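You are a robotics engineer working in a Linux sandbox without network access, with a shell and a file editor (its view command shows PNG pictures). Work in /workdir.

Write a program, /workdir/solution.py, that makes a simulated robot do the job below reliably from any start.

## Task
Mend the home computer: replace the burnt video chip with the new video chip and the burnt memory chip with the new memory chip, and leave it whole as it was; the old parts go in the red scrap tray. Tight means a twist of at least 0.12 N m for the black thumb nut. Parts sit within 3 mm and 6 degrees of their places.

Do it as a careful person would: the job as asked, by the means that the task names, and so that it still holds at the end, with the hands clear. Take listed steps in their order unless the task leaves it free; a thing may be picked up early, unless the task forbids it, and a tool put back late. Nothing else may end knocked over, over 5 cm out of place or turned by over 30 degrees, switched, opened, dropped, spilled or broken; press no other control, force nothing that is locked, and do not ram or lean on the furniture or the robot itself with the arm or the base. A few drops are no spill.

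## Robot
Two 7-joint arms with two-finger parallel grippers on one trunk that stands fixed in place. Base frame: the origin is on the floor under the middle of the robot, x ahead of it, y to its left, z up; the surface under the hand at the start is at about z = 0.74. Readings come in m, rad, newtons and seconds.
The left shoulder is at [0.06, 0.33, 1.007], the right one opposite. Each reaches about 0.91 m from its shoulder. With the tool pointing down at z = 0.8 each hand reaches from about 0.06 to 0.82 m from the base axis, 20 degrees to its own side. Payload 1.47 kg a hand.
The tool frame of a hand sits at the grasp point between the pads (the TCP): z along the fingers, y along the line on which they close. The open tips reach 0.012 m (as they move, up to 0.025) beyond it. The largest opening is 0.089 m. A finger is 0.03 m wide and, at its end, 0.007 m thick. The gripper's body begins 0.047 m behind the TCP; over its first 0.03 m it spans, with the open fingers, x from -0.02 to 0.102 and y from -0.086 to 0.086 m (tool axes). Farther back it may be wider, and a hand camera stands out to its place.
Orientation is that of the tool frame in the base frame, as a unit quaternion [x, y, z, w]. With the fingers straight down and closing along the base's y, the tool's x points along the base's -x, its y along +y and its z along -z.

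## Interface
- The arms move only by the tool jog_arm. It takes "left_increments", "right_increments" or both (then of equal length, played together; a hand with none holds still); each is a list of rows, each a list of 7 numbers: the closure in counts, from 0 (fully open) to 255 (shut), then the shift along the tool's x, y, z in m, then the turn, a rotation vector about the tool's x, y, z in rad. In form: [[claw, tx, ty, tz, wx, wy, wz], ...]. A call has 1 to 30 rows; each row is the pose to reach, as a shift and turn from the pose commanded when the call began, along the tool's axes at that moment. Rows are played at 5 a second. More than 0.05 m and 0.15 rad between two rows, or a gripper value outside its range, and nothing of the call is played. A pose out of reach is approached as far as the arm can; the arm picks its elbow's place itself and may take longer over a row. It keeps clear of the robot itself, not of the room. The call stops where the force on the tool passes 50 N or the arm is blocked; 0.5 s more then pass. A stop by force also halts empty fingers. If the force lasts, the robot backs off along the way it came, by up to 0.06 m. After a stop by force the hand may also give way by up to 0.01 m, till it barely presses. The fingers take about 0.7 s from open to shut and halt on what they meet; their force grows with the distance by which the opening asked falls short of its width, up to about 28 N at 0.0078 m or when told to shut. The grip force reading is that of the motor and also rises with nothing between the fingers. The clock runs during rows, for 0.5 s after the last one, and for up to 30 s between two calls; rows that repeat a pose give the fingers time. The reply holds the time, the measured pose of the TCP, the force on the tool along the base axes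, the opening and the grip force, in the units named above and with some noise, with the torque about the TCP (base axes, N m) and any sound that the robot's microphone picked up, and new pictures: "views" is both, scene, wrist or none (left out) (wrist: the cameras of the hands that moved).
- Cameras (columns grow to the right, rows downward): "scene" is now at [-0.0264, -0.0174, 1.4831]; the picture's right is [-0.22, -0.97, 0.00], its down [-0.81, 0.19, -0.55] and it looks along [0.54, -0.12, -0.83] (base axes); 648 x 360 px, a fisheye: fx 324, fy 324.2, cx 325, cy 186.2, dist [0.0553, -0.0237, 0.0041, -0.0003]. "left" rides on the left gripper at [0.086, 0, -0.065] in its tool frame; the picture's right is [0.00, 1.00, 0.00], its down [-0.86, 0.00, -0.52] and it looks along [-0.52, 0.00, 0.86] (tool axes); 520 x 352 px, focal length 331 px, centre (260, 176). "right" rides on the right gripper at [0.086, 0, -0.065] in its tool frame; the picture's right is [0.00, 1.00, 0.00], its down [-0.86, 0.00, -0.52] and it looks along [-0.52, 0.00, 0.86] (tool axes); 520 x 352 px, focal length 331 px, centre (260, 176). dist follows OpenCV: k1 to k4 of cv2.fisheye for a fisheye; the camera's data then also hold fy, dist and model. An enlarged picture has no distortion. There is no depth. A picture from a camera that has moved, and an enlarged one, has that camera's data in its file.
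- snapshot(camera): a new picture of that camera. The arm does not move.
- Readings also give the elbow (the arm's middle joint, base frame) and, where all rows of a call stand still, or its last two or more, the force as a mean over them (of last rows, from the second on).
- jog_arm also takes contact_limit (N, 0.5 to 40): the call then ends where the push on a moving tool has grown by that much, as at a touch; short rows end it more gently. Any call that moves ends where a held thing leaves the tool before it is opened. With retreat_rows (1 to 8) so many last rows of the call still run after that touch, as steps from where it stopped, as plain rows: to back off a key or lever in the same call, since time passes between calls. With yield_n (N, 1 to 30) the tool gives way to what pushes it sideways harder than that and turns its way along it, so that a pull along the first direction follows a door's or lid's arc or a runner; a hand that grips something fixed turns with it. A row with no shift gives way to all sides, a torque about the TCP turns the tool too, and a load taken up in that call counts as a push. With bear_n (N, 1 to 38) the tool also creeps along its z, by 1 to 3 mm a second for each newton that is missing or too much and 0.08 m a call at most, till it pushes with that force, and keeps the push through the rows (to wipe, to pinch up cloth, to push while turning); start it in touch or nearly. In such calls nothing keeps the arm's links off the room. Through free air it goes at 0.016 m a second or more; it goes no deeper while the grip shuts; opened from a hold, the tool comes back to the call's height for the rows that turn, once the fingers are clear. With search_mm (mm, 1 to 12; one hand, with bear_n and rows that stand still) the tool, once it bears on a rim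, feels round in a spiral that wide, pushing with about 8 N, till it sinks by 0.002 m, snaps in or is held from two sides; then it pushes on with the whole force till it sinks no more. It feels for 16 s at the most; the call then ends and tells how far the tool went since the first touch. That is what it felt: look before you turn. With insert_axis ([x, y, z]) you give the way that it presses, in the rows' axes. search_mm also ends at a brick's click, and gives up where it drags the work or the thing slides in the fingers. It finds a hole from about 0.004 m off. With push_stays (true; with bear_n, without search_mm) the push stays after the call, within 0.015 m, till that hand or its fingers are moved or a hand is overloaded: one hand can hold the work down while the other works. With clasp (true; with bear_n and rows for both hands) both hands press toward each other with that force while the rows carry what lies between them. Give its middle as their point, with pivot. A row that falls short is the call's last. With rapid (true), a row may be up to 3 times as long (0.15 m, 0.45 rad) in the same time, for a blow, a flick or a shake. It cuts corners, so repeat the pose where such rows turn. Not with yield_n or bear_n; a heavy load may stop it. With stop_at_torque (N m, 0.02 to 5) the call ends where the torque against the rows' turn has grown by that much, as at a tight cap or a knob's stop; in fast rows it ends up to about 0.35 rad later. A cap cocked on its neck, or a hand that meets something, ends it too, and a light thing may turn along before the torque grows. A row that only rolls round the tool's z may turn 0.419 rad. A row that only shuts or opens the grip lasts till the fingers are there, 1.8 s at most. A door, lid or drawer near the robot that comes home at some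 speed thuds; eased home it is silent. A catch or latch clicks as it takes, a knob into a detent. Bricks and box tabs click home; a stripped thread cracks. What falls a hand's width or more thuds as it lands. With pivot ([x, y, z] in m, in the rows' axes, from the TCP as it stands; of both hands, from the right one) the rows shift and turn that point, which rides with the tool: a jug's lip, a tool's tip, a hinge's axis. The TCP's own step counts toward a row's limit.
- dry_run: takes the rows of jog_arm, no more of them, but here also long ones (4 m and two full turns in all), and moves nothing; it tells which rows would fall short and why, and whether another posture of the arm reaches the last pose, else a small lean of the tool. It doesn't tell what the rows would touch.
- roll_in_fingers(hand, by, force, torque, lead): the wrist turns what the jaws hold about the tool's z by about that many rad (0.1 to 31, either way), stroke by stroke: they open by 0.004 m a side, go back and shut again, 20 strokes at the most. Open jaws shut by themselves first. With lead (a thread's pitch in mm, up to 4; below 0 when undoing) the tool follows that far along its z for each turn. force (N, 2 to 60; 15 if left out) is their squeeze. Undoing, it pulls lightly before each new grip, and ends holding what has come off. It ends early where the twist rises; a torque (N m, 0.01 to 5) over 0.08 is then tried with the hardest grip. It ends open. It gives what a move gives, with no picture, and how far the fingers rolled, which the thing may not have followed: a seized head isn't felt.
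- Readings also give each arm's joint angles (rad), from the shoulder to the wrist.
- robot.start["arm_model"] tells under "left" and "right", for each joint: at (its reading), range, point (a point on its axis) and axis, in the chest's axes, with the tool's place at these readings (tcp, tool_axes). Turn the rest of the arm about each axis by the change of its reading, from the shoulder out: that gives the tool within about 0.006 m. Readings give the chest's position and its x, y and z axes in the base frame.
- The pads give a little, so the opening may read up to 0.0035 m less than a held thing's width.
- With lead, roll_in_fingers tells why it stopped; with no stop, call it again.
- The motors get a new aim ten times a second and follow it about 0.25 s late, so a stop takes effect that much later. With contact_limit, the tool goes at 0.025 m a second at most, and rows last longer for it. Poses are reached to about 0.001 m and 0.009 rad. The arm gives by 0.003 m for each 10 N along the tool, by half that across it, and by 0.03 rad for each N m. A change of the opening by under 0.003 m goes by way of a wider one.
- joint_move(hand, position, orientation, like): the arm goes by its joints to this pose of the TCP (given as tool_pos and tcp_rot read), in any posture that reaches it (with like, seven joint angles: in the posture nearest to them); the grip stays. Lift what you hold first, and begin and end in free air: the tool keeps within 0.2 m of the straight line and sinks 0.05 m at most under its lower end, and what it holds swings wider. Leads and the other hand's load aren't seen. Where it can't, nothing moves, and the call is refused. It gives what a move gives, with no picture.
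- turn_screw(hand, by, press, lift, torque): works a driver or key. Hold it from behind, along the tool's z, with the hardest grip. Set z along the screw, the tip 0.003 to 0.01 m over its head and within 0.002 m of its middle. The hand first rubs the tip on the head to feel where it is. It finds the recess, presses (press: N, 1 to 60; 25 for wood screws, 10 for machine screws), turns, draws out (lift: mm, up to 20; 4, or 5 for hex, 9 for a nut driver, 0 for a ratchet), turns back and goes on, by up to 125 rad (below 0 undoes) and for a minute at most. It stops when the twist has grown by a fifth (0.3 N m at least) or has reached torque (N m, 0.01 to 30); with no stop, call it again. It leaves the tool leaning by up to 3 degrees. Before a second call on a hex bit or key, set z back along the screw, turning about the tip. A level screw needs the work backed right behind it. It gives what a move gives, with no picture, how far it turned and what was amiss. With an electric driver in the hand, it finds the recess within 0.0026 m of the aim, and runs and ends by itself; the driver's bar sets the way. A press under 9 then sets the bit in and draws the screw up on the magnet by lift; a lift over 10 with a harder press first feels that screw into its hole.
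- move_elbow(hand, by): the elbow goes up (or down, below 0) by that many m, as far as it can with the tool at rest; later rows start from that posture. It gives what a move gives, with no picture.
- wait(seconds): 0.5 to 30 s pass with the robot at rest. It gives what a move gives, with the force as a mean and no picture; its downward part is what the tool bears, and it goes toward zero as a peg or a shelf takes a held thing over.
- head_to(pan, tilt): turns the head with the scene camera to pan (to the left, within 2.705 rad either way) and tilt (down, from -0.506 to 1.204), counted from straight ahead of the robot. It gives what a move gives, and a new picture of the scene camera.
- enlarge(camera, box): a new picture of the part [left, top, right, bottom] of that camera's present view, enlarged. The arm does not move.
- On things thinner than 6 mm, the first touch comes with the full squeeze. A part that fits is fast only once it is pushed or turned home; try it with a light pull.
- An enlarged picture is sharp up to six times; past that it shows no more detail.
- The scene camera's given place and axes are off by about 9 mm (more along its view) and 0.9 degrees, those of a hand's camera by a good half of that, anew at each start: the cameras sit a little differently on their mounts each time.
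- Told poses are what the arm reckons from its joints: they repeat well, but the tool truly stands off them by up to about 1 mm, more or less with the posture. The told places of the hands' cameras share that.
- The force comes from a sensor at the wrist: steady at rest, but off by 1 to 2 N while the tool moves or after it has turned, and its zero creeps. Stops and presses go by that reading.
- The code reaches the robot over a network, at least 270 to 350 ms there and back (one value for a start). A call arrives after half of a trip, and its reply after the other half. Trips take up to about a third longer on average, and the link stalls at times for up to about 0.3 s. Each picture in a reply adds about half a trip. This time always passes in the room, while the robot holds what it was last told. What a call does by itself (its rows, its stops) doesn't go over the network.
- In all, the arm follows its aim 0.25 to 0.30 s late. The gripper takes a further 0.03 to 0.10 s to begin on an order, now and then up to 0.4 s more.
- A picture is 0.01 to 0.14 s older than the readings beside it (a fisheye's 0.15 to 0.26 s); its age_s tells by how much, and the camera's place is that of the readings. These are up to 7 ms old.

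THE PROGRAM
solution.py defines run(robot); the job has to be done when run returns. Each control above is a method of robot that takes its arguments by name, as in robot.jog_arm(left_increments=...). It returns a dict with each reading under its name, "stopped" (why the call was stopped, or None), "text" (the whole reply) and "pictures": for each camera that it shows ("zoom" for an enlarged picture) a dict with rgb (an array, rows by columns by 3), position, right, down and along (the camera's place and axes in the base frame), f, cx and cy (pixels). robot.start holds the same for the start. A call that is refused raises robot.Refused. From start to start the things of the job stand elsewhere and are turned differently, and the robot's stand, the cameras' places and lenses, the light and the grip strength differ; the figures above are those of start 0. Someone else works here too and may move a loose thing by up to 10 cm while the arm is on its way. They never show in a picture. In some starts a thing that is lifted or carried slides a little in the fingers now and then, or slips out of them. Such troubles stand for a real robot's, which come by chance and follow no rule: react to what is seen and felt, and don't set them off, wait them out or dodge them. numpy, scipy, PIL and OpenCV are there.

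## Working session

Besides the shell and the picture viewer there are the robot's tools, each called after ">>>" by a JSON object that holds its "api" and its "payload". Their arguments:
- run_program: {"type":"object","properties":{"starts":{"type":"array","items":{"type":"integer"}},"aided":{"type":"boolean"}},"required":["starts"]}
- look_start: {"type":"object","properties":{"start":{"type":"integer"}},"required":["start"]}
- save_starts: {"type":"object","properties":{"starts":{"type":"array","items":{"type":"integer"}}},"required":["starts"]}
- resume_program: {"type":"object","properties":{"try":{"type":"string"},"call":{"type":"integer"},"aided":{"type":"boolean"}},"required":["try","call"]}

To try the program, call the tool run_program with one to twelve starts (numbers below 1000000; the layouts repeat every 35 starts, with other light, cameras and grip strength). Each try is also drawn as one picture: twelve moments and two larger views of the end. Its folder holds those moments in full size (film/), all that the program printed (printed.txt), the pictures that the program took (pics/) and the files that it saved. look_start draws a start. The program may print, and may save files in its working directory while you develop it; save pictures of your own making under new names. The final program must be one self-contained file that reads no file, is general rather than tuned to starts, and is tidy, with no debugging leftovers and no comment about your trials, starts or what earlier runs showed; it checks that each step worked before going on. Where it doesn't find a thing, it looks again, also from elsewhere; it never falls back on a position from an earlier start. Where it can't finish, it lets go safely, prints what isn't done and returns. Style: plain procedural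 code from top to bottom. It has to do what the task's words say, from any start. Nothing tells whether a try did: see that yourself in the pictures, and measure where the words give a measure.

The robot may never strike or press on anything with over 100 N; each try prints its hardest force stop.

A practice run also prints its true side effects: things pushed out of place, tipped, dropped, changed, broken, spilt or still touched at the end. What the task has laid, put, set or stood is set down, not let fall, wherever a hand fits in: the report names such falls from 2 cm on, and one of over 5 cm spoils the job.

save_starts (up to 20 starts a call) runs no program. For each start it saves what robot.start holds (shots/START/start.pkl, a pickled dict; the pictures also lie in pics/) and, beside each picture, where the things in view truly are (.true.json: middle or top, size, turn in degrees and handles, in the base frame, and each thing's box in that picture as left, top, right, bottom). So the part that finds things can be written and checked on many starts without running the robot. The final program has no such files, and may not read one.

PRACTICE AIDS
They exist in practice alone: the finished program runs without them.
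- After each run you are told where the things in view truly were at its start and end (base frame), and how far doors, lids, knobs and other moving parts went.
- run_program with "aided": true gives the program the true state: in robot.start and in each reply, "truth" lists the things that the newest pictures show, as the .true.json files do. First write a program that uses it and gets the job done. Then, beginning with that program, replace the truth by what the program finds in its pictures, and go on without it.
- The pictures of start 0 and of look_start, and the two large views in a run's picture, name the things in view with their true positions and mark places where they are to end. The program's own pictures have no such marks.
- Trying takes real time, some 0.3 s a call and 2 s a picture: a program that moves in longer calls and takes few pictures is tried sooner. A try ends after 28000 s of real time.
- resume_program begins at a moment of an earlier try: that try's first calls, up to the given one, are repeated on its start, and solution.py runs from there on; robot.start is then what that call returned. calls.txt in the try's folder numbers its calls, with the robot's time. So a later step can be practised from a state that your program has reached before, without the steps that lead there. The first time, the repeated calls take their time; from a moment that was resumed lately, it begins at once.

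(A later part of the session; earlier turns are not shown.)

```bash
cd /workdir && cat src/c_vision.py src/d_finding.py
```

```text
# ---------------------------------------------------------------- seeing

LENS = {}        # per camera: its shift, its turn and its focal error
FIRST_VIEW = {}  # per hand: the picture of the start
LENS_DOUBT = (0.005, 0.005, 0.005, 0.01, 0.01, 0.01, 0.01)
# How far a pose may be off: along and about the thing's own axes.
FREE = (0.01, 0.01, 0.01, 0.3, 0.3, 0.1)
FLAT = (0.01, 0.01, 1e-5, 1e-5, 1e-5, 0.1)
GRIPPED = (0.001, 0.0003, 0.0005, 0.003, 0.02, 0.003)


def view_from(picture, camera):
    """A picture made ready for measuring; a hand's picture knows where its fingers are."""
    told = np.eye(4)
    told[:3] = np.column_stack([picture[key] for key in ("right", "down", "along", "position")])
    view = {"camera": camera, "told": moved(told, BIAS[camera]), "f": picture["f"],
            "centre": np.array([picture["cx"], picture["cy"]]) - 0.5,
            "rgb": cv2.GaussianBlur(picture["rgb"].astype(np.float32), (0, 0), 0.7),
            "clear": np.ones(picture["rgb"].shape[:2], np.uint8)}
    if camera in SIDE:
        view["tool"] = tool_of(camera)
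        view["told"][:3, 3] = placed(view["tool"], CAMERA_MOUNT)
        for block in finger_blocks(READING[camera + "_opening"]):
            hull = cv2.convexHull(project(view, placed(view["tool"], block)).astype(np.int32))
            cv2.fillConvexPoly(view["clear"], hull, 0)
    return view


def eye_of(view, lens=None):
    """The camera's pose, corrected by lens: its shift, its turn and its focal error."""
    lens = LENS[view["camera"]] if lens is None else lens
    return view["told"] @ frame(lens[:3], lens[3:6])


def project(view, points, lens=None):
    lens = LENS[view["camera"]] if lens is None else lens
    eye = eye_of(view, lens)
    local = (points - eye[:3, 3]) @ eye[:3, :3]
    depth = np.maximum(local[..., 2:], 0.005)
    return view["centre"] + view["f"] * (1 + lens[6]) * local[..., :2] / depth


def sample(image, pixels, smooth=True):
    """The image's values at an array (rows by columns by 2) of pixels; 0 outside it."""
    return cv2.remap(image, pixels.astype(np.float32), None,
                     cv2.INTER_LINEAR if smooth else cv2.INTER_NEAREST)


def pixels_per_metre(view, pose):
    return view["f"] / np.linalg.norm(pose[:3, 3] - view["told"][:3, 3])


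def far_to_near(view, shapes, pose):
    """The shapes in the order in which they cover one another."""
    above = between(pose, eye_of(view))[2, 3] > shapes[-1][0][:, 2].max()
    return shapes if above else shapes[::-1]


def paint(outlines, size):
    """An image holding, per pixel, the number (from 1) of the topmost outline."""
    image = np.zeros(size, np.uint8)
    for number, corners in enumerate(outlines, 1):
        hull = cv2.convexHull(np.round(np.clip(corners, -9000, 9000) * 16).astype(np.int32))
        cv2.fillConvexPoly(image, hull, number, shift=4)
    return image


def tones(rgb):
    """Brightness and two colour differences, in which pictures are compared."""
    mix = np.array([[0.33, 0.34, 0.33], [0.9, -0.9, 0.0], [0.35, 0.35, -0.7]], np.float32)
    return np.asarray(rgb, np.float32) @ mix.T


def from_above(view, middle, reach, cell):
    """The picture redrawn as a map of the level plane through middle, and where it is valid."""
    steps = np.arange(-round(reach / cell), round(reach / cell) + 1) * cell
    x, y = np.meshgrid(steps, steps)
    pixels = project(view, np.dstack([x, y, 0 * x]) + middle)
    blur = max(0.4 * cell * pixels_per_metre(view, frame(middle)), 0.3)
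    ground = sample(cv2.GaussianBlur(view["rgb"], (0, 0), blur), pixels)
    inner = cv2.erode(view["clear"], np.ones((3, 3)), borderValue=0)
    valid = sample(inner, pixels, smooth=False) > 0
    ground[~valid] = np.median(ground[valid], axis=0) if valid.any() else BENCH
    return tones(ground), valid


def template(view, shapes, pose, middle, cell):
    """How the thing would look on the map round middle, and the mask that it fills."""
    shapes = far_to_near(view, shapes, pose)
    eye = eye_of(view)[:3, 3]
    outlines = []
    for points, _, _ in shapes:
        rays = placed(pose, points) - eye
        ground = eye[:2] + rays[:, :2] * (middle[2] - eye[2]) / rays[:, 2:]
        outlines.append((ground - middle[:2]) / cell)
    half = np.minimum(np.abs(np.vstack(outlines)).max(axis=0).astype(int) + 3, 150)
    size = 2 * half + 1
    numbers = paint([3 * (corners + half) + 1 for corners in outlines], 3 * size[::-1])
    colours = tones([BENCH] + [colour for _, colour, _ in shapes])
    image = cv2.resize(colours[numbers], tuple(size), interpolation=cv2.INTER_AREA)
    mask = cv2.dilate((numbers[1::3, 1::3] > 0).astype(np.float32), np.ones((5, 5)))
    return cv2.GaussianBlur(image, (0, 0), 0.6), mask


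def correlation(ground, image, mask):
    """The normalised correlation of a masked template with every place of a map."""
    area = mask.sum()
    pattern = (image - np.tensordot(mask, image) / area) * mask[..., None]
    fit = sum(cv2.filter2D(ground[..., c], -1, pattern[..., c]) for c in range(3))
    energy = (cv2.filter2D((ground ** 2).sum(axis=2), -1, mask)
              - (cv2.filter2D(ground, -1, mask) ** 2).sum(axis=2) / area)
    own = (pattern ** 2).sum()
    return fit / np.sqrt((np.maximum(energy, 0) + 0.05 * own) * own)


def match(view, shapes, pose, reach, turns, fineness=1, count=1):
    """The best level shifts (within reach) and turns of pose, as (score, pose), best first."""
    corners = np.vstack([points for points, _, _ in shapes])
    span = np.linalg.norm(np.ptp(corners, axis=0))
    middle = placed(pose, (corners.min(axis=0) + corners.max(axis=0)) / 2)
    cell = min(span / 24, 3 * MM) / fineness
    ground, _ = from_above(view, middle, reach + 0.7 * span, cell)
    poses = [frame(middle, UP * turn) @ frame(-middle) @ pose for turn in turns]
    scores = np.array([correlation(ground, *template(view, shapes, p, middle, cell)) for p in poses])
    steps = (np.arange(len(ground)) - len(ground) // 2) * cell
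    x, y = np.meshgrid(steps, steps)
    best = np.where(np.maximum(abs(x), abs(y)) <= reach, scores.max(axis=0), -1)
    found = []
    for _ in range(count):
        row, column = np.unravel_index(best.argmax(), best.shape)
        shift = (x[row, column], y[row, column], 0)
        found.append((best[row, column], moved(poses[scores[:, row, column].argmax()], shift)))
        best[np.hypot(x - shift[0], y - shift[1]) < 0.4 * span] = -1
    return found


def trace(view, shapes, pose, reach):
    """Look for the thing's visible edges within reach of where pose puts them.

    Gives points of the thing, their outward directions in the picture, the pixels at
    which an edge was found and how strong it was.
    """
    shapes = far_to_near(view, shapes, pose)
    outlines = [project(view, placed(pose, points)) for points, _, _ in shapes]
    numbers = paint(outlines, view["clear"].shape)
    rows = [np.zeros((1, 9))]
    for number, ((points, _, tint), corners) in enumerate(zip(shapes, outlines), 1):
        ring = cv2.convexHull(corners.astype(np.float32), returnPoints=False)[:, 0]
        if tint is None or len(ring) < 3:
            continue
        ring = np.append(ring, ring[0])
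        sides = np.diff(corners[ring], axis=0)
        lengths = np.linalg.norm(sides, axis=1) + 1e-9
        ends = np.append(0, np.cumsum(lengths))
        along = np.arange(1.0, ends[-1], max(2.5, ends[-1] / 150))
        side = np.searchsorted(ends, along) - 1
        spots = np.column_stack([np.interp(along, ends, points[ring, c]) for c in range(3)])
        outward = sides[side, ::-1] * [1, -1] / lengths[side, None]
        rows.append(np.column_stack([spots, outward, np.tile([*tint, number], (len(along), 1))]))
    rows = np.vstack(rows)
    pixels = project(view, placed(pose, rows[:, :3]))
    around = pixels[:, None] + rows[:, None, 3:5] * np.array([-2, 0, 2])[:, None]
    seen = ((sample(numbers, around, smooth=False).max(axis=1) <= rows[:, 8]) & (rows[:, 8] > 0)
            & sample(cv2.erode(view["clear"], np.ones((5, 5)), borderValue=0), around, False).all(axis=1))
    steps = np.arange(-1, 1.01, 0.05) * max(reach * pixels_per_metre(view, pose), 2.5)
    line = pixels[:, None] + rows[:, None, 3:5] * steps[:, None]
    line = np.clip(line, 1, np.array(numbers.shape[::-1]) - 2)
    nudge = 0.75 * rows[:, None, 3:5]
    drop = sample(view["rgb"], line - nudge) - sample(view["rgb"], line + nudge)
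    drop = np.maximum((drop * rows[:, None, 5:8]).sum(axis=2), 0)
    peak = (drop * (1 - 0.5 * (steps / steps[-1]) ** 2)).argmax(axis=1)
    strength = drop[np.arange(len(drop)), peak]
    near = np.maximum(drop - 0.5 * strength[:, None], 0) * (abs(steps - steps[peak, None]) < 2.5)
    offset = (near @ steps) / (near.sum(axis=1) + 1e-9)
    edges = pixels + rows[:, 3:5] * offset[:, None]
    return {"view": view, "points": rows[seen, :3], "outward": rows[seen, 3:5],
            "edges": edges[seen], "strength": strength[seen]}


def misfit(marks, pose, lens=None):
    """How many pixels each traced edge lies off the thing at pose."""
    pixels = project(marks["view"], placed(pose, marks["points"]), lens)
    return ((pixels - marks["edges"]) * marks["outward"]).sum(axis=1)


def solve(traces, pose, prior, doubt, camera=None, slack=1.0):
    """The pose that fits the traced edges, given how far it may be from the prior.

    doubt holds that for the shifts along and turns about the thing's own axes. With a
    camera, its lens correction is fitted as well. slack is the pixel scale of outliers.
    """
    change = between(prior, pose)
    values, scale = np.append(change[:3, 3], turn_of(change)), np.array(doubt)
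    if camera:
        values, scale = np.append(values, LENS[camera]), np.append(scale, LENS_DOUBT)

    def errors(v):
        trial = prior @ frame(v[:3], v[3:6])
        return np.concatenate([misfit(marks, trial, v[6:] if camera else None) for marks in traces])

    trust = np.concatenate([np.clip((marks["strength"] - 2) / 10, 0, 1)
                            * min(1, 100 / (len(marks["strength"]) + 1)) for marks in traces])
    for _ in range(4):
        now = errors(values)
        slope = np.column_stack([errors(values + 1e-4 * step) - now for step in np.diag(scale)]) * 1e4
        weighted = slope.T * trust / (1 + (now / slack) ** 2)
        step = np.linalg.solve(weighted @ slope + np.eye(len(scale)), weighted @ now + values / scale)
        values = values - step * scale
    if camera:
        LENS[camera] = values[6:]
    return prior @ frame(values[:3], values[3:6])


def refine(views, shapes, prior, doubt, camera=None, reaches=(3, 2, 1.5, 1, 0.7)):
    """Draw a nearly right pose onto the edges in the views."""
    pose = prior
    for reach in reaches:
        traces = [trace(view, shapes, pose, reach * MM) for view in views]
        slack = max(0.6, 0.3 * reach * MM * pixels_per_metre(views[0], pose))
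        pose = solve(traces, pose, prior, doubt, camera, slack)
    return pose


def support(view, shapes, pose):
    """The share of the thing's edges that the picture bears out."""
    marks = trace(view, shapes, pose, 1.2 * MM)
    close = abs(misfit(marks, pose)) < max(1.0, 0.4 * MM * pixels_per_metre(view, pose))
    return (close & (marks["strength"] > 5)).sum() / max(len(close), 15)


def likeness(view, shapes, pose):
    """How well the thing's colours at pose agree with the picture, from -1 to 1."""
    shapes = far_to_near(view, shapes, pose)
    numbers = paint([project(view, placed(pose, points)) for points, _, _ in shapes], view["clear"].shape)
    blur = max(0.8, 0.8 * MM * pixels_per_metre(view, pose))
    ring = np.ones((2 * int(1.5 * blur) + 1,) * 2)
    inside = (cv2.dilate(numbers, ring) > 0) & (view["clear"] > 0)
    if inside.sum() < 40:
        return 0.0
    drawn = tones([BENCH] + [colour for _, colour, _ in shapes])[numbers]
    pair = [cv2.GaussianBlur(image, (0, 0), blur)[inside] for image in (drawn, tones(view["rgb"]))]
    drawn, shown = [(values - [values[:, 0].mean(), 0, 0]).ravel() for values in pair]
    return drawn @ shown / (np.linalg.norm(drawn) * np.linalg.norm(shown) + 1e-9)


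def quality(view, shapes, pose):
    return (support(view, shapes, pose) + likeness(view, shapes, pose)) / 2


def sight(view, shapes, guess, reach, sweep, doubt=FREE, tilts=()):
    """The thing's pose in one view, within reach of guess and turned by sweep at the most.

    Slots and fins repeat and two ends may look alike, so those near misses are tried too.
    So are the given tilts, for as long as nothing fits well.
    """
    middle = np.vstack([points for points, _, _ in shapes]).mean(axis=0)
    misses = ((-7, 0, 0), (7, 0, 0), (0, -5, 0), (0, 5, 0)) if len(shapes) > 5 else ()
    trials = []
    for tilt in ((0, 0, 0), *tilts):
        pose = guess @ frame(middle, tilt) @ frame(-middle)
        pose = match(view, shapes, pose, reach, np.arange(-sweep, sweep + DEG, 15 * DEG))[0][1]
        pose = match(view, shapes, pose, 4 * MM, np.unique(np.arange(-4, 5) * min(sweep, 2.5 * DEG)), 2)[0][1]
        for shift, flip in itertools.product(((0, 0, 0), *misses), {0, np.pi * (sweep > np.pi / 2)}):
            trial = refine([view], shapes, pose @ frame(np.array(shift) * MM, UP * flip), doubt)
            trials.append((quality(view, shapes, trial) - 0.005 * angle_between(guess, trial), trial))
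        best = max(trials, key=lambda entry: entry[0])[1]
        if support(view, shapes, best) > 0.85:
            break
    return best


def combine(views, shapes, poses, prior, doubt, camera=None):
    """One pose that fits several views, each of which has shown the thing at its own pose."""
    traces = [trace(view, shapes, pose, 1.5 * MM) for view, pose in zip(views, poses)]
    pose = solve(traces, prior, prior, doubt, camera, slack=20)
    return refine(views, shapes, pose, doubt, camera, (2, 1.5, 1, 0.7, 0.7))


# ---------------------------------------------------------------- finding things

ALL_ROUND = np.arange(-180, 180, 15) * DEG
TILTS = ((0, 0.42, 0), (0, -0.42, 0), (0.5, 0, 0), (-0.5, 0, 0))
RECOGNISED = 0.55


def look(robot, hand, name=None, pose=None, margin=0.0):
    """A picture from a hand at rest; with a name, enlarged round that thing at pose."""
    check = note(robot.wait(seconds=0.5))
    if HELD:
        check_hold(robot, hand, check)
    if name is None:
        return view_from(robot.snapshot(camera=hand)["pictures"][hand], hand)
    first = FIRST_VIEW[hand]
    pose = first["tool"] @ between(tool_of(hand), pose)
    pixels = project(first, placed(pose, THINGS[name]["bounds"]))
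    size = np.array(first["clear"].shape[::-1])
    share = min(((np.ptp(pixels, axis=0) + 2 * margin * pixels_per_metre(first, pose)) / size).max(), 1)
    corner = np.clip((pixels.min(axis=0) + pixels.max(axis=0) - share * size) / 2, 0, (1 - share) * size)
    window = [int(value) for value in (*corner, *(corner + share * size))]
    return view_from(robot.enlarge(camera=hand, box=window)["pictures"]["zoom"], hand)


def survey(robot):
    """With the arms out of the way, the head's view of the bench, then of its two halves."""
    for hand in SIDE:
        rest(robot, hand)
    note(robot.head_to(pan=0.0, tilt=0.9))
    note(robot.wait(seconds=0.5))
    return [view_from(robot.enlarge(camera="scene", box=window)["pictures"]["zoom"], "scene")
            for window in ([165, 26, 485, 346], [150, 90, 350, 290], [300, 90, 500, 290])]


def candidates(views, shapes, turns=ALL_ROUND):
    """Poses on the bench at which the views show something like the thing, best first."""
    found = []
    for view in views:
        eye = eye_of(view)
        middle = eye[:3, 3] + eye[:3, 2] * (BENCH_Z - eye[2, 3]) / eye[2, 2]
        reach = min(1.2 * (eye[2, 3] - BENCH_Z), 0.42)
        found += match(view, shapes, frame(middle), reach, turns, count=4)
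    poses = []
    for score, pose in sorted(found, key=lambda entry: -entry[0]):
        if score > 0.4 and all(apart(pose, other) > 0.02 for other in poses):
            poses.append(pose)
    return poses


def map_plain_bench(view):
    """Map the wide even patches round the computer: there is nothing lying on those."""
    ground, valid = from_above(view, MAP_MIDDLE, MAP_REACH, MAP_CELL)
    ground = cv2.GaussianBlur(ground, (0, 0), 1.0)
    step = np.sqrt((np.array(np.gradient(ground, axis=(0, 1))) ** 2).sum(axis=(0, 3)))
    even = ((step < 0.025 * (ground[..., 0] + 20)) & valid).astype(np.uint8)
    _, patches, stats, _ = cv2.connectedComponentsWithStats(cv2.erode(even, np.ones((5, 5))), connectivity=4)
    columns, rows = cells(placed(THINGS["computer"]["pose"], lattice(box(-170, 170, -140, 100, 0, 0), 0.01))).T
    near = [patch for patch in set(patches[rows, columns]) - {0} if stats[patch, 4] * MAP_CELL ** 2 > 0.03]
    PLAIN["bench"] = np.isin(patches, near)


def hover(robot, hand, name, pose, yaw, back=0.0):
    """Bring the hand's camera over a thing, as near as the things round it allow."""
    place = pose[:3, 3] + UP * (THINGS[name]["top"] + 0.055) - [back, 0, 0]
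    goal = in_reach(hand, pointing(place, yaw))
    opening = None if HELD else FULL_OPENING
    room = clearance(height_map(12 * MM), goal, hand_points(opening or 0.0))
    travel(robot, hand, moved(goal, UP * max(0.02 - room, 0)), opening)


def levelled(pose):
    """The pose set upright if it nearly is so."""
    return frame(pose[:3, 3], UP * yaw_of(pose)) if tilt_of(pose) < 6 * DEG else pose


def examine(robot, name, guess, sure=False, turn=0.0):
    """Measure a thing near guess with a hand's camera; None if it isn't there.

    One view will do for a thing that is still where it surely was; else two are combined.
    """
    hand, shapes = hand_for(guess), THINGS[name]["shapes"]
    sweep = 0 if name in STUDS else 15 * DEG if sure else np.pi
    views, poses = [], []
    for back in (0.0, 0.03):
        hover(robot, hand, name, guess, usual_yaw(hand) + SIDE[hand] * turn, back)
        view = look(robot, hand, name, guess, 0.03)
        pose = sight(view, shapes, guess, 0.03, sweep, tilts=() if sure else TILTS)
        if quality(view, shapes, pose) < RECOGNISED - 0.1:
            return None
        if sure and not views:
            still = combine([view], shapes, [pose], guess, FLAT)
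            if apart(still, guess) < 4 * MM and quality(view, shapes, still) > max(
                    RECOGNISED, quality(view, shapes, pose) - 0.1):
                return still
        views.append(view)
        poses.append(pose)
        guess, sweep, turn = pose, min(sweep, 15 * DEG), turn + 60 * DEG
    pose = levelled(combine(views, shapes, poses, guess, FREE))
    if np.mean([quality(view, shapes, pose) for view in views]) < RECOGNISED:
        return None
    gap = clearance(height_map(0, name), pose, THINGS[name]["bounds"])
    if abs(gap) < 3 * MM and not THINGS[name].get("seated"):
        pose = combine(views, shapes, poses, moved(pose, -UP * gap), FLAT)
    return pose


def guesses(robot, name):
    """Places at which to look for a missing thing, from ever wider searches."""
    thing, computer = THINGS[name], THINGS["computer"]["pose"]
    turns = [0] if name in STUDS else ALL_ROUND
    stations = [thing["pose"]] if thing["pose"] is not None else []
    if not HELD:
        stations += [None] + [computer @ frame((x, y, 0)) for x, y in (
            (-0.17, 0.14), (-0.17, -0.12), (0, 0), (0, 0.18), (0.17, 0.14), (0.17, -0.12))]
    for station in stations:
        if station is None:
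            views = survey(robot)
        else:
            hand = hand_for(station)
            height = 0.08 if HELD else 0.17
            travel(robot, hand, pointing(at_height(station, BENCH_Z + height)[:3, 3], usual_yaw(hand)),
                   None if HELD else FULL_OPENING)
            views = [look(robot, hand)]
        others = [other["pose"] for other in THINGS.values()
                  if other is not thing and other["sure"] and abs(other["radius"] - thing["radius"]) < MM]
        yield from [pose for pose in candidates(views, thing["shapes"], turns)
                    if apart(pose, computer) < 0.38 and all(apart(pose, other) > 0.02 for other in others)][:2]


def locate(robot, name):
    """Measure where a thing is now, searching for it if it isn't where it was."""
    thing, pose = THINGS[name], None
    if thing["pose"] is not None:
        pose = examine(robot, name, thing["pose"], thing["sure"])
    if pose is None:
        for count, guess in enumerate(guesses(robot, name)):
            pose = examine(robot, name, guess, turn=(count % 2) * 60 * DEG)
            if pose is not None:
                break
        else:
            raise Setback(f"the {name} is nowhere to be seen")
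    thing.update(pose=pose, sure=True)
    return pose


def feel_height(robot, hand, computer):
    """Touch the shield's top to learn at what height this hand truly is."""
    spot = placed(computer, np.array([-48 * SIDE[hand], 0, SHIELD_TOP + 30]) * MM)
    travel(robot, hand, pointing(spot + UP * tip_reach(0), usual_yaw(hand)), 0.0)
    for _ in range(3):
        touched = feel_down(robot, hand, 0.04, 4)
        tips = placed(tool_of(hand), np.vstack(finger_blocks(0)))[:, 2].min()
        error = BENCH_Z + SHIELD_TOP * MM - tips
        if touched and abs(error) < 8 * MM:
            BIAS[hand][2] += error
            AIM[hand] = moved(AIM[hand], UP * error)
            return
    raise Setback(f"the {hand} hand did not feel the shield")


def calibrate(robot, hand):
    """Find how the hand's camera sits on its mount from views of the shut computer.

    Gives the computer's pose as this hand reckons it.
    """
    shapes, computer = shut_computer_shapes(), THINGS["computer"]["pose"]
    views, poses = [], []
    for x, y, height, turn in ((0, 0, 130, 0), (-35, -35, 100, -30), (30, 35, 100, 0),
                               (-20, 30, 120, 75), (-20, -10, 110, 150)):
        place = computer[:3, 3] + np.array([x, y * SIDE[hand], height]) * MM
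        travel(robot, hand, pointing(place, usual_yaw(hand) + SIDE[hand] * turn * DEG), FULL_OPENING)
        view = look(robot, hand)
        pose = sight(view, shapes, computer, 0.04, 15 * DEG)
        if support(view, shapes, pose) < 0.6:
            raise Setback(f"the {hand} hand does not see the computer")
        if not views:
            computer = THINGS["computer"]["pose"] = at_height(levelled(pose), BENCH_Z)
            before = BIAS[hand].copy()
            feel_height(robot, hand, computer)
            view["told"] = moved(view["told"], BIAS[hand] - before)
        views.append(view)
        poses.append(pose)
    computer = combine(views, shapes, poses, computer, FLAT, hand)
    if min(support(view, shapes, computer) for view in views) < 0.5:
        LENS[hand] = np.zeros(7)
        raise Setback(f"the views of the {hand} hand do not agree")
    return computer


def place_computer(pose):
    """Enter the computer at this pose, with its parts in their seats."""
    THINGS["computer"].update(pose=pose, sure=True)
    for name, thing in THINGS.items():
        if "seat" in thing and not name.startswith("new"):
            thing.update(pose=seat_of(name), sure=True, seated=True)


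def get_bearings(robot):
    """Find the computer, bring all cameras into agreement on it, and spot the loose things."""
    views, shapes = survey(robot), shut_computer_shapes()
    found = candidates(views[:1], shapes)
    if not found:
        raise Setback("the computer is nowhere to be seen")
    seen = match(views[0], shapes, found[0], 0.015, np.arange(-10, 11, 2) * DEG, 2)[0][1]
    place_computer(seen)
    main = hand_for(seen)
    other = next(hand for hand in SIDE if hand != main)
    reckoned = calibrate(robot, other)
    place_computer(reckoned)
    place_computer(calibrate(robot, main))
    computer = THINGS["computer"]["pose"]
    BIAS[other] += (computer - reckoned)[:3, 3]
    AIM[other] = moved(AIM[other], (computer - reckoned)[:3, 3])
    BIAS["scene"] += (computer - seen)[:3, 3]
    for view in views:
        view["told"] = moved(view["told"], (computer - seen)[:3, 3])
    map_plain_bench(views[0])
    for thing in THINGS.values():
        if thing["pose"] is None:
            found = candidates(views, thing["shapes"])
            thing["pose"] = next((pose for pose in found if apart(pose, computer) < 0.33), None)
```

```bash
cd /workdir && cat src/e_handling.py; cat dev_tail.py dv.py ed.py build.sh lg.sh mv.sh
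```

```text
# ---------------------------------------------------------------- taking and setting down

PLAY = 10 * MM  # by how much the fingers stand wider than a part before and after they hold it


def proper_grips(name):
    """The tool poses, in the part's frame, with which the part goes into its seat."""
    thing = THINGS[name]
    place = thing["hold"].mean(axis=0) * [1, 1, 0] + UP * (thing["tips"] + tip_reach(np.ptp(thing["hold"][:, 1])))
    return [pointing(place, yaw) for yaw in np.arange(0, 360, 45 if name in STUDS else 180) * DEG]


def plumb_strain(hand, pose):
    """The strain of a pose from which the tool may hardly lean, even when a little higher."""
    reached = in_reach(hand, moved(pose, UP * 0.015))
    return strain(hand, reached) + 10 * angle_between(reached, pose) if angle_between(reached, pose) < 4.2 * DEG else np.inf


def plan_proper_grip(name):
    """(hand, tool pose, width) to take the part as it goes into its seat; None if it can't be."""
    thing, heights = THINGS[name], height_map(2 * MM, name)
    width = np.ptp(thing["hold"][:, 1])
    points = hand_points(width + PLAY)
    plans = []
    for hand, grip in itertools.product(SIDE, proper_grips(name)):
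        tool = thing["pose"] @ grip
        at_seat = seat_of(name) @ grip
        if name in STUDS:
            at_seat = pointing(at_seat[:3, 3], usual_yaw(hand))
        cost = plumb_strain(hand, tool) + plumb_strain(hand, at_seat) + 0.1 * angle_between(tool, at_seat)
        if cost < np.inf and tilt_of(thing["pose"]) < DEG and clearance(heights, tool, points) > MM:
            plans.append((cost, hand, in_reach(hand, tool), width))
    return min(plans, key=lambda plan: plan[0])[1:] if plans else None


def grip_directions(name):
    """Ways to close on a part, as (cost, axis of the part, tool pose with the TCP at its middle)."""
    thing = THINGS[name]
    middle = placed(thing["pose"], thing["hold"].mean(axis=0))
    for axis, sign, twist in itertools.product(range(3), (1, -1), (0, -10 * DEG, 10 * DEG)):
        across = sign * thing["pose"][:3, axis]
        slope = np.arcsin(np.clip(across[2], -1, 1))
        if abs(slope) > 45 * DEG:
            continue
        upright = pointing(middle, np.arctan2(across[1], across[0]) + np.pi / 2 + twist)
        for roll, lean in itertools.product((0, -8, 8, -16, 16), range(-30, 61, 6)):
            tool = upright @ frame(turn=(roll * DEG - slope, 0, 0)) @ frame(turn=(0, lean * DEG, 0))
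            yield 2 * abs(twist) + 2 * abs(roll) * DEG + 0.1 * (axis != 1), axis, tool


def plan_any_grip(name, failed):
    """(hand, tool pose, width) of the easiest grip that holds the part, to move it elsewhere."""
    thing = THINGS[name]
    with_part, without_part = height_map(2 * MM), height_map(2 * MM, name)
    sizes = np.ptp(thing["hold"], axis=0)
    hands = [(hand_points(size + PLAY), hand_points(size)) for size in sizes]
    solid = lattice(thing["hold"], MM)
    faces = [[placed(thing["pose"], solid[solid[:, axis] == end]) for end in set(thing["hold"][:, axis])]
             for axis in range(3)]
    plans = []
    for cost, axis, tool in grip_directions(name):
        low_corner = FINGER_HALF_WIDTH * np.clip(2 * tool[2, 0], -0.6, 0.6)
        for aside in (0, -7 * MM, 7 * MM):
            pose = tool @ frame((aside - low_corner, 0, -tip_reach(sizes[axis])))
            again = sum(np.exp(-3 * angle_between(between(thing["pose"], pose), old)) for old in failed)
            plans += [(cost + strain(hand, pose) + 15 * abs(aside) + again, hand, axis, pose) for hand in SIDE]
    for area, (cost, hand, axis, pose) in itertools.product((55, 30), sorted(plans, key=lambda plan: plan[0])):
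        if cost == np.inf:
            continue
        rise = UP - pose[2, 1] * pose[:3, 1]
        pose = moved(pose, -rise * sizes[2] / 2)
        for _ in range(3):
            room = min(clearance(with_part, pose, hands[axis][0]), clearance(without_part, pose, hands[axis][1]))
            pose = moved(pose, rise / rise[2] * max(MM - room, 0))
        touching = [placed(np.linalg.inv(pose), face) for face in faces[axis]]
        overlap = min(((abs(face[:, 0]) < FINGER_HALF_WIDTH) & (face[:, 2] < tip_reach(sizes[axis]))).sum()
                      for face in touching)
        if room > 0 and overlap >= area and spare_reach(hand, pose) > 0:
            return hand, pose, sizes[axis]
    raise Setback(f"no grip reaches the {name}")


def take(robot, name, failed):
    """Look where the part is, close the fingers on it and lift it a little."""
    thing = THINGS[name]
    locate(robot, name)
    for other in ("scrap tray", "chip pad"):
        near = THINGS[other]
        if not (thing["seated"] or near["sure"] or near["pose"] is None) and apart(near["pose"], thing["pose"]) < 0.12:
            pose = examine(robot, other, near["pose"])
            near.update(pose=near["pose"] if pose is None else pose, sure=True)
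            locate(robot, name)
    if thing["seated"]:
        thing["pose"] = seat_of(name)
    proper = plan_proper_grip(name) if thing["seated"] or len(failed) % 3 < 2 else None
    hand, tool, width = proper or plan_any_grip(name, failed)
    failed.append(between(thing["pose"], tool))
    travel(robot, hand, moved(tool, UP * 0.02), width + PLAY)
    if glide(robot, hand, tool, contact_limit=5):
        if tool_of(hand)[2, 3] > tool[2, 3] + 2 * MM:
            raise Setback(f"the fingers met something on their way to the {name}")
        glide(robot, hand, moved(tool_of(hand), UP * 0.5 * MM))
    elif proper:
        settle(robot, hand, tool)
    grip = between(tool_of(hand), thing["pose"])
    set_opening(robot, hand, 0.0)
    if abs(READING[hand + "_opening"] - width) > (min(4 * MM, 0.6 * width) if proper else 0.6 * width):
        set_opening(robot, hand, width + PLAY)
        raise Setback(f"the fingers missed the {name}")
    HELD.update(hand=hand, name=name, grip=grip, proper=bool(proper))
    if thing["seated"] and name in STUDS:
        unscrew(robot, hand)
    elif glide(robot, hand, in_reach(hand, moved(AIM[hand], UP * 0.015)), contact_limit=20):
        release(robot)
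        raise Setback(f"the {name} does not come free")
    thing["seated"] = False
    failed.clear()


def release(robot):
    """Open the fingers and draw them up off the part."""
    hand, name = HELD["hand"], HELD["name"]
    pose = tool_of(hand) @ HELD["grip"]
    THINGS[name].update(pose=frame(pose[:3, 3], UP * yaw_of(pose)), sure=HELD["proper"])
    HELD.clear()
    set_opening(robot, hand, min(READING[hand + "_opening"] + PLAY + 2 * MM, FULL_OPENING))
    glide(robot, hand, in_reach(hand, moved(AIM[hand], UP * 0.03)))


def resting_tool(pose, heights):
    """The tool pose that sets the held part down with the turn and at the place of pose."""
    pose = moved(pose, -UP * clearance(heights, pose, THINGS[HELD["name"]]["bounds"]))
    return pose @ np.linalg.inv(HELD["grip"])


def set_down(robot, tool):
    """Lower the held part to about this tool pose, till it is felt to rest, and let go."""
    hand, name = HELD["hand"], HELD["name"]
    travel(robot, hand, moved(tool, UP * 0.02))
    for _ in range(2):
        touched = glide(robot, hand, moved(tool, -UP * 0.012), contact_limit=3.5)
        if tool_of(hand)[2, 3] < tool[2, 3] + 3 * MM:
            break
    if not touched:
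        raise Setback(f"nothing was felt under the {name}")
    release(robot)
    pose = THINGS[name]["pose"]
    THINGS[name]["pose"] = moved(pose, -UP * clearance(height_map(0, name), pose, np.zeros((1, 3))))


def free_places(name):
    """Bare places on the bench with room for the part and the fingers, nearest its seat first."""
    bare = PLAIN["bench"] & (height_map(0) < BENCH_Z + MM)
    room = cv2.distanceTransform(bare.astype(np.uint8), cv2.DIST_L2, 5) * MAP_CELL
    places = lattice(box(-300, 300, -400, 400, 0, 0), 0.015) + at_height(seat_of(name), BENCH_Z)[:3, 3]
    columns, rows = cells(places).T
    places = places[room[rows, columns] > max(THINGS[name]["radius"] + 0.012, 0.045)]
    return sorted(places, key=lambda place: apart(frame(place), seat_of(name)))


def put_aside(robot):
    """Stand the held part on a free place from which it is easy to take to its seat."""
    hand, name = HELD["hand"], HELD["name"]
    seat, heights = seat_of(name), height_map(6 * MM)
    fitter = max(SIDE, key=lambda side: spare_reach(side, pointing(seat[:3, 3], 0)))
    points = hand_points(READING[hand + "_opening"] + PLAY)
    for place in free_places(name):
        if not all(0.05 < spare_reach(side, pointing(place, 0)) < 0.4 for side in (hand, fitter)):
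            continue
        plans = []
        for turn in np.arange(-180, 180, 30) * DEG:
            tool = resting_tool(frame(place, UP * (yaw_of(seat) + turn)), heights)
            if clearance(heights, tool, points) > -3 * MM:
                plans.append((strain(hand, tool) + 0.3 * abs(turn), tool))
        cost, tool = min(plans, key=lambda plan: plan[0], default=(np.inf, None))
        if cost < np.inf:
            return set_down(robot, tool)
    raise Setback(f"there is no free place for the {name}")


def plan_tray_place():
    """The tool pose that lays the held chip in the tray, tipped as little as reach allows."""
    hand, bounds = HELD["hand"], THINGS[HELD["name"]]["bounds"]
    heights = height_map(6 * MM)
    tray = THINGS["scrap tray"]["pose"]
    floor = np.full_like(heights, tray[2, 3] + TRAY_FLOOR * MM)
    points = np.vstack([hand_points(READING[hand + "_opening"] + PLAY + 2 * MM),
                        placed(HELD["grip"], lattice(bounds, 8 * MM))])
    yaw = yaw_and_lean(AIM[hand])[0]
    plans = []
    for place in lattice(box(-36, 36, -18, 18, 0, 0), 0.0125):
        for turn, tip in itertools.product(ALL_ROUND, np.arange(-42, 43, 7) * DEG):
            pose = frame(placed(tray, place), UP * turn) @ frame(turn=(0, tip, 0))
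            tool = resting_tool(pose, floor)
            if spare_reach(hand, moved(tool, UP * 0.01)) > 0:
                plans.append((strain(hand, tool) + 0.1 * abs(wrapped(yaw_of(tool) - yaw))
                              + 2 * np.hypot(abs(place[0]) - 0.024, place[1]), tool))
    for cost, tool in sorted(plans, key=lambda plan: plan[0]):
        if cost < np.inf and clearance(heights, tool, points) > -MM:
            return tool
    raise Setback("there is no place within reach in the scrap tray")


def in_tray(name):
    place = between(THINGS["scrap tray"]["pose"], THINGS[name]["pose"])[:3, 3]
    return (abs(place) < THINGS["scrap tray"]["bounds"].max(axis=0) - 6 * MM).all()


# ---------------------------------------------------------------- fitting parts

THREAD_PITCH, THREAD_LENGTH = 0.8 * MM, 4.8 * MM
TIGHT = 0.18


def inspect_grip(robot):
    """Measure how the part sits in the fingers; tells whether it can be fitted like that."""
    hand, name = HELD["hand"], HELD["name"]
    shapes = THINGS[name]["shapes"]
    view = look(robot, hand, name, tool_of(hand) @ HELD["grip"], 0.012)
    expected = view["tool"] @ HELD["grip"]
    pose = sight(view, shapes, expected, 0.008, 0, GRIPPED)
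    if quality(view, shapes, pose) < RECOGNISED:
        return False
    pose = combine([view], shapes, [pose], expected, GRIPPED)
    HELD["grip"] = between(view["tool"], pose)
    return HELD["grip"][2, 2] < -np.cos(5 * DEG)


def insert(robot):
    """Bring the held part into its seat, or a nut onto its stud; tells whether it went in."""
    hand, name = HELD["hand"], HELD["name"]
    seat, entry = seat_of(name), THINGS[name]["entry"]
    home = THREAD_LENGTH if name in STUDS else 0.0
    if name in STUDS:
        seat = moved(seat, turn=UP * (usual_yaw(hand) - yaw_of(seat @ np.linalg.inv(HELD["grip"]))))

    def over_seat(shift):
        tool = in_reach(hand, moved(seat, shift) @ np.linalg.inv(HELD["grip"]))
        return moved(tool, (moved(seat, shift) - tool @ HELD["grip"])[:3, 3])

    travel(robot, hand, over_seat(UP * (entry + 0.012)))
    ring = [(0, 0, 0)] + [1.3 * MM * np.array([np.cos(a), np.sin(a), 0])
                          for a in np.array([90, 270, 30, 210, 150, 330]) * DEG]
    for count, shift in enumerate(ring):
        if count in (0, 3) and not inspect_grip(robot):
            return False
        above = over_seat(shift + UP * (entry + 3 * MM))
        glide(robot, hand, above)
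        settle(robot, hand, above)
        SOUNDS.clear()
        for force in (4, 6):
            glide(robot, hand, moved(above, -UP * (entry + 7 * MM - home)), contact_limit=force)
            height = (tool_of(hand) @ HELD["grip"] - seat)[2, 3]
            if height < home + 1.5 * MM or any("snap" in sound for sound in SOUNDS):
                return True
        glide(robot, hand, above)
    return False


def roll(robot, hand, wrist, lead=0.0, regrip=False, **options):
    """Roll the tool till its last joint is at wrist, following a thread of that lead.

    With regrip the fingers let go for the roll and shut again after it.
    """
    angle = wrist_of(hand) - wrist
    opening = READING[hand + "_opening"] + PLAY if regrip else 0.0
    rows = [(opening, UP * lead * turn / (2 * np.pi), UP * turn)
            for turn in np.linspace(0, angle, int(abs(angle) / 0.415) + 2)]
    return jog(robot, hand, rows + [(0.0, *rows[-1][1:])] if regrip else rows[1:], **options)


def unscrew(robot, hand):
    """Turn the held nut stroke by stroke till a light pull lifts it off its stud."""
    wrist, turned = wrist_of(hand), 0.0
    for stroke in range(14):
        if stroke:
            roll(robot, hand, -WRIST_RANGE, regrip=True)
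        turned += WRIST_RANGE - wrist_of(hand)
        roll(robot, hand, WRIST_RANGE, THREAD_PITCH)
        if turned / (2 * np.pi) * THREAD_PITCH > THREAD_LENGTH:
            on_stud = AIM[hand]
            if not glide(robot, hand, moved(on_stud, UP * 0.012), contact_limit=4):
                roll(robot, hand, wrist)
                return
            glide(robot, hand, on_stud)
    release(robot)
    raise Setback("a nut does not come off its stud")


def screw_on(robot):
    """Turn the held nut down its stud till it is tight, and let go."""
    hand, name = HELD["hand"], HELD["name"]
    grip = proper_grips(name)[0]
    centred = in_reach(hand, pointing((seat_of(name) @ grip)[:3, 3] + UP * THREAD_LENGTH, usual_yaw(hand)))
    set_opening(robot, hand, READING[hand + "_opening"] + PLAY)
    settle(robot, hand, centred)
    set_opening(robot, hand, 0.0)
    HELD["grip"] = np.linalg.inv(grip)
    glide(robot, hand, moved(centred, -UP * MM))
    tight = 0
    for stroke in range(14):
        if stroke:
            roll(robot, hand, WRIST_RANGE, regrip=True)
        start = wrist_of(hand)
        reply = roll(robot, hand, -WRIST_RANGE, THREAD_PITCH * (stroke < 7), stop_at_torque=TIGHT)
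        tight = bool(reply["stopped"]) * (1 + tight * (start - wrist_of(hand) < 0.6))
        if tight == 2:
            break
    release(robot)
    if tight < 2:
        raise Setback(f"the {name} does not get tight")


# ---------------------------------------------------------------- the job

def take_off(robot, name, failed):
    """Take a part off the computer and stand it on the bench."""
    take(robot, name, failed)
    put_aside(robot)


def scrap(robot, name, failed):
    """Pull a burnt chip and lay it in the scrap tray."""
    if not THINGS["scrap tray"]["sure"]:
        locate(robot, "scrap tray")
    take(robot, name, failed)
    tray = THINGS["scrap tray"]
    try:
        locate(robot, "scrap tray")
    except Setback:
        tray["sure"] = False
        raise
    set_down(robot, plan_tray_place())
    THINGS[name]["sure"] = False
    locate(robot, name)
    if not in_tray(name):
        raise Setback(f"the {name} is not in the tray")


def fit(robot, name, failed):
    """Take a part, by way of a free place if it lies awkwardly, and make it fast in its seat."""
    thing = THINGS[name]
    take(robot, name, failed)
    if not HELD["proper"]:
        put_aside(robot)
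        take(robot, name, failed)
    if not (HELD["proper"] and insert(robot)):
        raise Setback(f"the {name} needs a better grip")
    if name in STUDS:
        screw_on(robot)
    else:
        release(robot)
    thing.update(pose=seat_of(name), sure=True, seated=True)
    error = between(seat_of(name), locate(robot, name))
    if np.linalg.norm(error[:3, 3]) > 2 * MM or angle_between(error, frame()) > 4 * DEG and name not in STUDS:
        thing["seated"] = name in STUDS and apart(error, frame()) < 3 * MM
        raise Setback(f"the {name} does not sit right")


def let_go(robot):
    """Get rid of a held part safely: on a free place, or else on whatever is under it."""
    try:
        if HELD:
            put_aside(robot)
    except Setback as setback:
        print("Setback:", setback)
        if HELD:
            feel_down(robot, HELD["hand"], 0.12, 4)
            release(robot)


def attempt(robot, step, *arguments):
    """Do a step, again after each setback; tells whether it got done."""
    for _ in range(8):
        try:
            let_go(robot)
            step(robot, *arguments)
            return True
        except (Setback, robot.Refused) as setback:
            print("Setback:", setback)
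    return False


def wake_up(robot):
    for table in (READING, SOUNDS, HELD):
        table.clear()
    note(robot.start)
    list_things()
    for camera in (*SIDE, "scene"):
        BIAS[camera], LENS[camera] = np.zeros(3), np.zeros(7)
    for hand in SIDE:
        joint = robot.start["arm_model"][hand]["point"][0]
        SHOULDER[hand] = READING["chest position"] + np.array(joint) @ READING["chest axes"]
        AIM[hand], OPENING[hand] = tool_of(hand), FULL_OPENING
        FIRST_VIEW[hand] = view_from(robot.start["pictures"][hand], hand)


def run(robot):
    wake_up(robot)
    steps = [(take_off, name) for name in (*STUDS, "shield")]
    for kind, cover in (("video", "heat sink"), ("memory", "clock board")):
        steps += [(take_off, cover), (scrap, f"burnt {kind} chip"), (fit, f"new {kind} chip"), (fit, cover)]
    steps += [(fit, name) for name in ("shield", *STUDS)]
    if attempt(robot, get_bearings):
        while steps and attempt(robot, *steps[0], []):
            steps.pop(0)
    for hand in SIDE:
        attempt(robot, rest, hand)
    for step, name in steps:
        print("Not done:", step.__name__.replace("_", " "), "the", name)
    if not steps:
        print("Both chips are replaced and the computer is shut again.")


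# ================= development only =================
import pickle, builtins, time, traceback, functools
np.set_printoptions(precision=1, suppress=True, linewidth=200)
DEV = {"n": 0, "depth": 0, "truth": {}, "t0": time.time()}
def LOG(*a):
    with open('log.txt', 'a') as f: builtins.print(f"{READING.get('t',0):6.1f}" + ' ' * (1+DEV['depth']), *a, file=f, sep=' ')
def print(*a):
    builtins.print(round(READING.get('t',0)), *a); LOG('PRINT', *a)
def SH(x):
    if isinstance(x, np.ndarray) and x.shape == (4, 4):
        t = tilt_of(x) / DEG
        return '(%.1f %.1f %.1f y%.1f t%.1f)' % (*(x[:3, 3] * 1000), yaw_of(x) / DEG, t if t<110 else t-180)
    if isinstance(x, (float, np.floating)): return '%.4f' % x
    if isinstance(x, dict): return 'view%s' % x.get('n') if 'told' in x else '{..}'
    if isinstance(x, (list, tuple)): return '[' + ' '.join(SH(y) for y in x[:4]) + ']' if len(x) and not isinstance(x[0], tuple) else '[..]'
    if isinstance(x, (str, int, bool, np.bool_)) or x is None: return str(x)
    return ''
def TRUE(name):
    key = {'shield': 'tin shield', 'computer': 'tin shield'}.get(name, 'thumb nut' if 'nut' in name else name)
    return ' '.join('T[%s y%s t%s z%s]' % (np.round(np.array(t['centre']) * 1000).astype(int), t.get('yaw'), t.get('tilt'), t.get('foot_top_z')) for t in READING.get('truth') or [] if key in t['name'] and 'centre' in t)
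def spy(fn, after=None, before=False):
    f = globals()[fn]
    @functools.wraps(f)
    def g(*a, **k):
        args = ' '.join(SH(x) for x in a).strip()
        if before: LOG('>', fn, args); DEV['depth'] += 1
        t = time.process_time()
        try: r = f(*a, **k)
        finally: DEV['depth'] -= before
        t = time.process_time() - t
        LOG(fn, args, '->', SH(r), after(r, *a, **k) if after else '', 'cpu%.1f' % t if t > 1.5 and not before else '')
        return r
    globals()[fn] = g
_view_from = view_from
def view_from(picture, camera):
    v = _view_from(picture, camera); v['n'] = DEV['n']; DEV['n'] += 1
    pickle.dump(dict(pic=picture, view={k: x for k, x in v.items() if k != 'rgb'}, lens={k: x.copy() for k, x in LENS.items()}, truth=DEV.get('last'), t=READING.get('t'), held=dict(HELD), bias={k: x.copy() for k, x in BIAS.items()},
                     things={k: (t['pose'], t['sure'], t.get('seated')) for k, t in THINGS.items()}), open('v%03d.pkl' % v['n'], 'wb'))
    return v
class Proxy:
    def __init__(s, robot): s.r = robot; s.start = robot.start; s.Refused = robot.Refused; s.calls = 0
    def __getattr__(s, name):
        def call(**k):
            r = getattr(s.r, name)(**k); s.calls += 1; DEV['calls'] = s.calls
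            if r.get('pictures') and r.get('truth') is not None: DEV['last'] = READING['truth'] = r['truth']
            skip = ('left_', 'right_', 'chest', 'head p', 't:', 'left joints', 'right joints')
            extra = ' | '.join(l for l in r['text'].split('\n') if not l.startswith(skip)).replace('the force on the tool changed by as much as was asked', 'TOUCH').replace("; the commanded pose now lies on the row's line, as far along as the tool got", '')
            if name == 'jog_arm':
                h = 'left' if 'left_increments' in k else 'right'
                with open('moves.txt', 'a') as f: builtins.print(s.calls, r['t'], h[0], len(k[h + '_increments']), k[h + '_increments'][-1][0], {a: b for a, b in k.items() if 'incr' not in a} or '', SH(frame(r[h + '_tool_pos'] + BIAS[h], Rotation.from_quat(r[h + '_tcp_rot']).as_rotvec())), 'F', r[h + '_force'], 'Mz', r[h + '_moment'][2], 'op', r[h + '_opening'], r[h + '_gripper_force'], 'j7', r[h + '_joint angles'][6], extra[:200], file=f)
            if any(w in extra for w in ('reach', 'left the', 'blocked', 'thud', 'crack', 'passed')) and name not in ('enlarge','snapshot'): LOG('!!', s.calls, extra[:250])
            return r
        return call
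spy('sight', lambda r, v, s, *a, **k: 'sup %.2f like %.2f' % (support(v, s, r), likeness(v, s, r)))
spy('combine', lambda r, vs, s, *a, **k: ' '.join('%.2f/%.2f' % (support(v, s, r), likeness(v, s, r)) for v in vs))
spy('examine', lambda r, robot, name, *a, **k: TRUE(name))
spy('calibrate', lambda r, robot, h: '%s bias %s %s' % (LENS[h] * 1000, BIAS[h] * 1000, TRUE('computer')), True)
spy('get_bearings', lambda r, robot: ' '.join(n + SH(THINGS[n]['pose']) for n in THINGS if not THINGS[n]['sure']) + str({k: b * 1000 for k, b in BIAS.items()}), True)
spy('inspect_grip', lambda r, robot: SH(HELD['grip']) + SH(tool_of(HELD['hand']) @ HELD['grip']) + TRUE(HELD['name']))
for _f in ('candidates', 'plan_proper_grip', 'plan_any_grip', 'plan_tray_place', 'insert', 'unscrew', 'screw_on'): spy(_f)
spy('set_down')
spy('take', lambda r, *a: SH(HELD['grip']) + ' op %s' % READING[HELD['hand'] + '_opening'])
def _saved(fn):
    f = globals()[fn]
    @functools.wraps(f)
    def g(robot, name, *a):
        LOG('>>>', fn, name, 'call', DEV.get('calls'), 'real', round(time.time() - DEV['t0']))
        pickle.dump({k: globals()[k] for k in ('THINGS', 'SHOULDER', 'AIM', 'OPENING', 'BIAS', 'HELD', 'PLAIN', 'LENS')}, open('s%04d.pkl' % DEV['calls'], 'wb'))
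        return f(robot, name, *a)
    globals()[fn] = g
for _f in ('take_off', 'scrap', 'fit'): _saved(_f)
_run = run
def run(robot):
    try: _run(Proxy(robot))
    except Exception: print(traceback.format_exc()[-900:])
    LOG('END real', round(time.time() - DEV['t0']), 'pictures', DEV['n'])
import pickle,glob,sys,os,time
for f in sorted(glob.glob('src/*.py')): exec(compile(open(f).read(),f,'exec'))
np.set_printoptions(precision=2,suppress=True,linewidth=170)
list_things()
def load(run,n):
    d=pickle.load(open(f'runs/{run}/v{n:03}.pkl','rb')); v=dict(d['view']); v['d']=d
    v['rgb']=cv2.GaussianBlur(d['pic']['rgb'].astype(np.float32),(0,0),0.7)
    LENS.update(d['lens']); BIAS.update(d['bias']); HELD.clear(); HELD.update(d['held'])
    for k,(p,s,se) in d['things'].items():
        if k in THINGS: THINGS[k].update(pose=p,sure=s,seated=se)
    return v
def draw(v,items=(),k=1):
    im=cv2.resize((255*(v['d']['pic']['rgb'][:,:,::-1]/255.)**0.75).astype('u1'),None,fx=k,fy=k,interpolation=cv2.INTER_CUBIC)
    for shapes,pose in items:
        if isinstance(shapes,str): shapes=THINGS[shapes]['shapes']
        m=trace(v,shapes,pose,1e-3)
        for p in project(v,placed(pose,m['points'])): cv2.circle(im,tuple(int(x) for x in np.round((p+.5)*k-.5)),1 if k>1 else 0,(0,0,255),-1)
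    return im
def P(x,y,z,yaw=-90): return frame(np.array((x,y,z))*MM,(0,0,yaw*DEG))
def sh(T): return np.append(T[:3,3]*1000,[yaw_of(T)/DEG,tilt_of(T)/DEG])
def grid(ims,cols,f='tmp/a.png',size=None):
    size=size or ims[0].shape[1::-1]
    ims=[cv2.resize(i,size,interpolation=cv2.INTER_AREA) for i in ims]; ims+=[0*ims[0]]*(-len(ims)%cols)
    cv2.imwrite(f,np.vstack([np.hstack(ims[i:i+cols]) for i in range(0,len(ims),cols)]))
import glob,re
def rep(old,new,count=1):
    hits=[f for f in sorted(glob.glob('src/*.py'))+['dev_tail.py'] if old in open(f).read()]
    assert len(hits)==1,(hits,old)
    s=open(hits[0]).read(); assert count==0 or s.count(old)==count,(s.count(old),old)
    open(hits[0],'w').write(s.replace(old,new))
def fn(name,new):
    """replace a whole top-level function"""
    for f in sorted(glob.glob('src/*.py')):
        s=open(f).read(); m=re.search(r'^def %s\(.*?(?=^\S|\Z)'%name,s,re.S|re.M) if False else re.search(r'^def %s\([^\n]*\n(?:[ \t][^\n]*\n|\n)*'%name,s,re.M)
        if m:
            open(f,'w').write(s[:m.start()]+(new.strip('\n')+'\n\n\n' if new.strip() else '')+s[m.end():]); return
    raise KeyError(name)
#!/bin/bash
# build.sh [final | extra dev file]
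cd /workdir
cat src/*.py > tmp/core.py
if [ "$1" = final ]; then cp tmp/core.py solution.py; else cat tmp/core.py dev_tail.py $1 > solution.py; fi
python3 -c "import ast;ast.parse(open('solution.py').read())" && wc -l solution.py
#!/bin/bash
# lg.sh run t0 t1 [grep -v pattern]
awk -v a=$2 -v b=$3 '$1>=a && $1<=b' runs/$1/log.txt | grep -v "${4:-zzzz}" | sed -E 's/(sight view[0-9]+|combine \[[^]]*\]).* -> /\1 -> /; s/ t0\.0\)/)/g; s/  +/ /g' | cut -c1-${W:-230}
#!/bin/bash
awk -v a=$2 -v b=$3 '$2>=a && $2<=b' runs/$1/moves.txt | sed -E "s/\{'contact_limit': /{c/; s/stopped in row [0-9]+ \((left|right) hand\)://; s/  +/ /g" | cut -c1-${W:-170}
```

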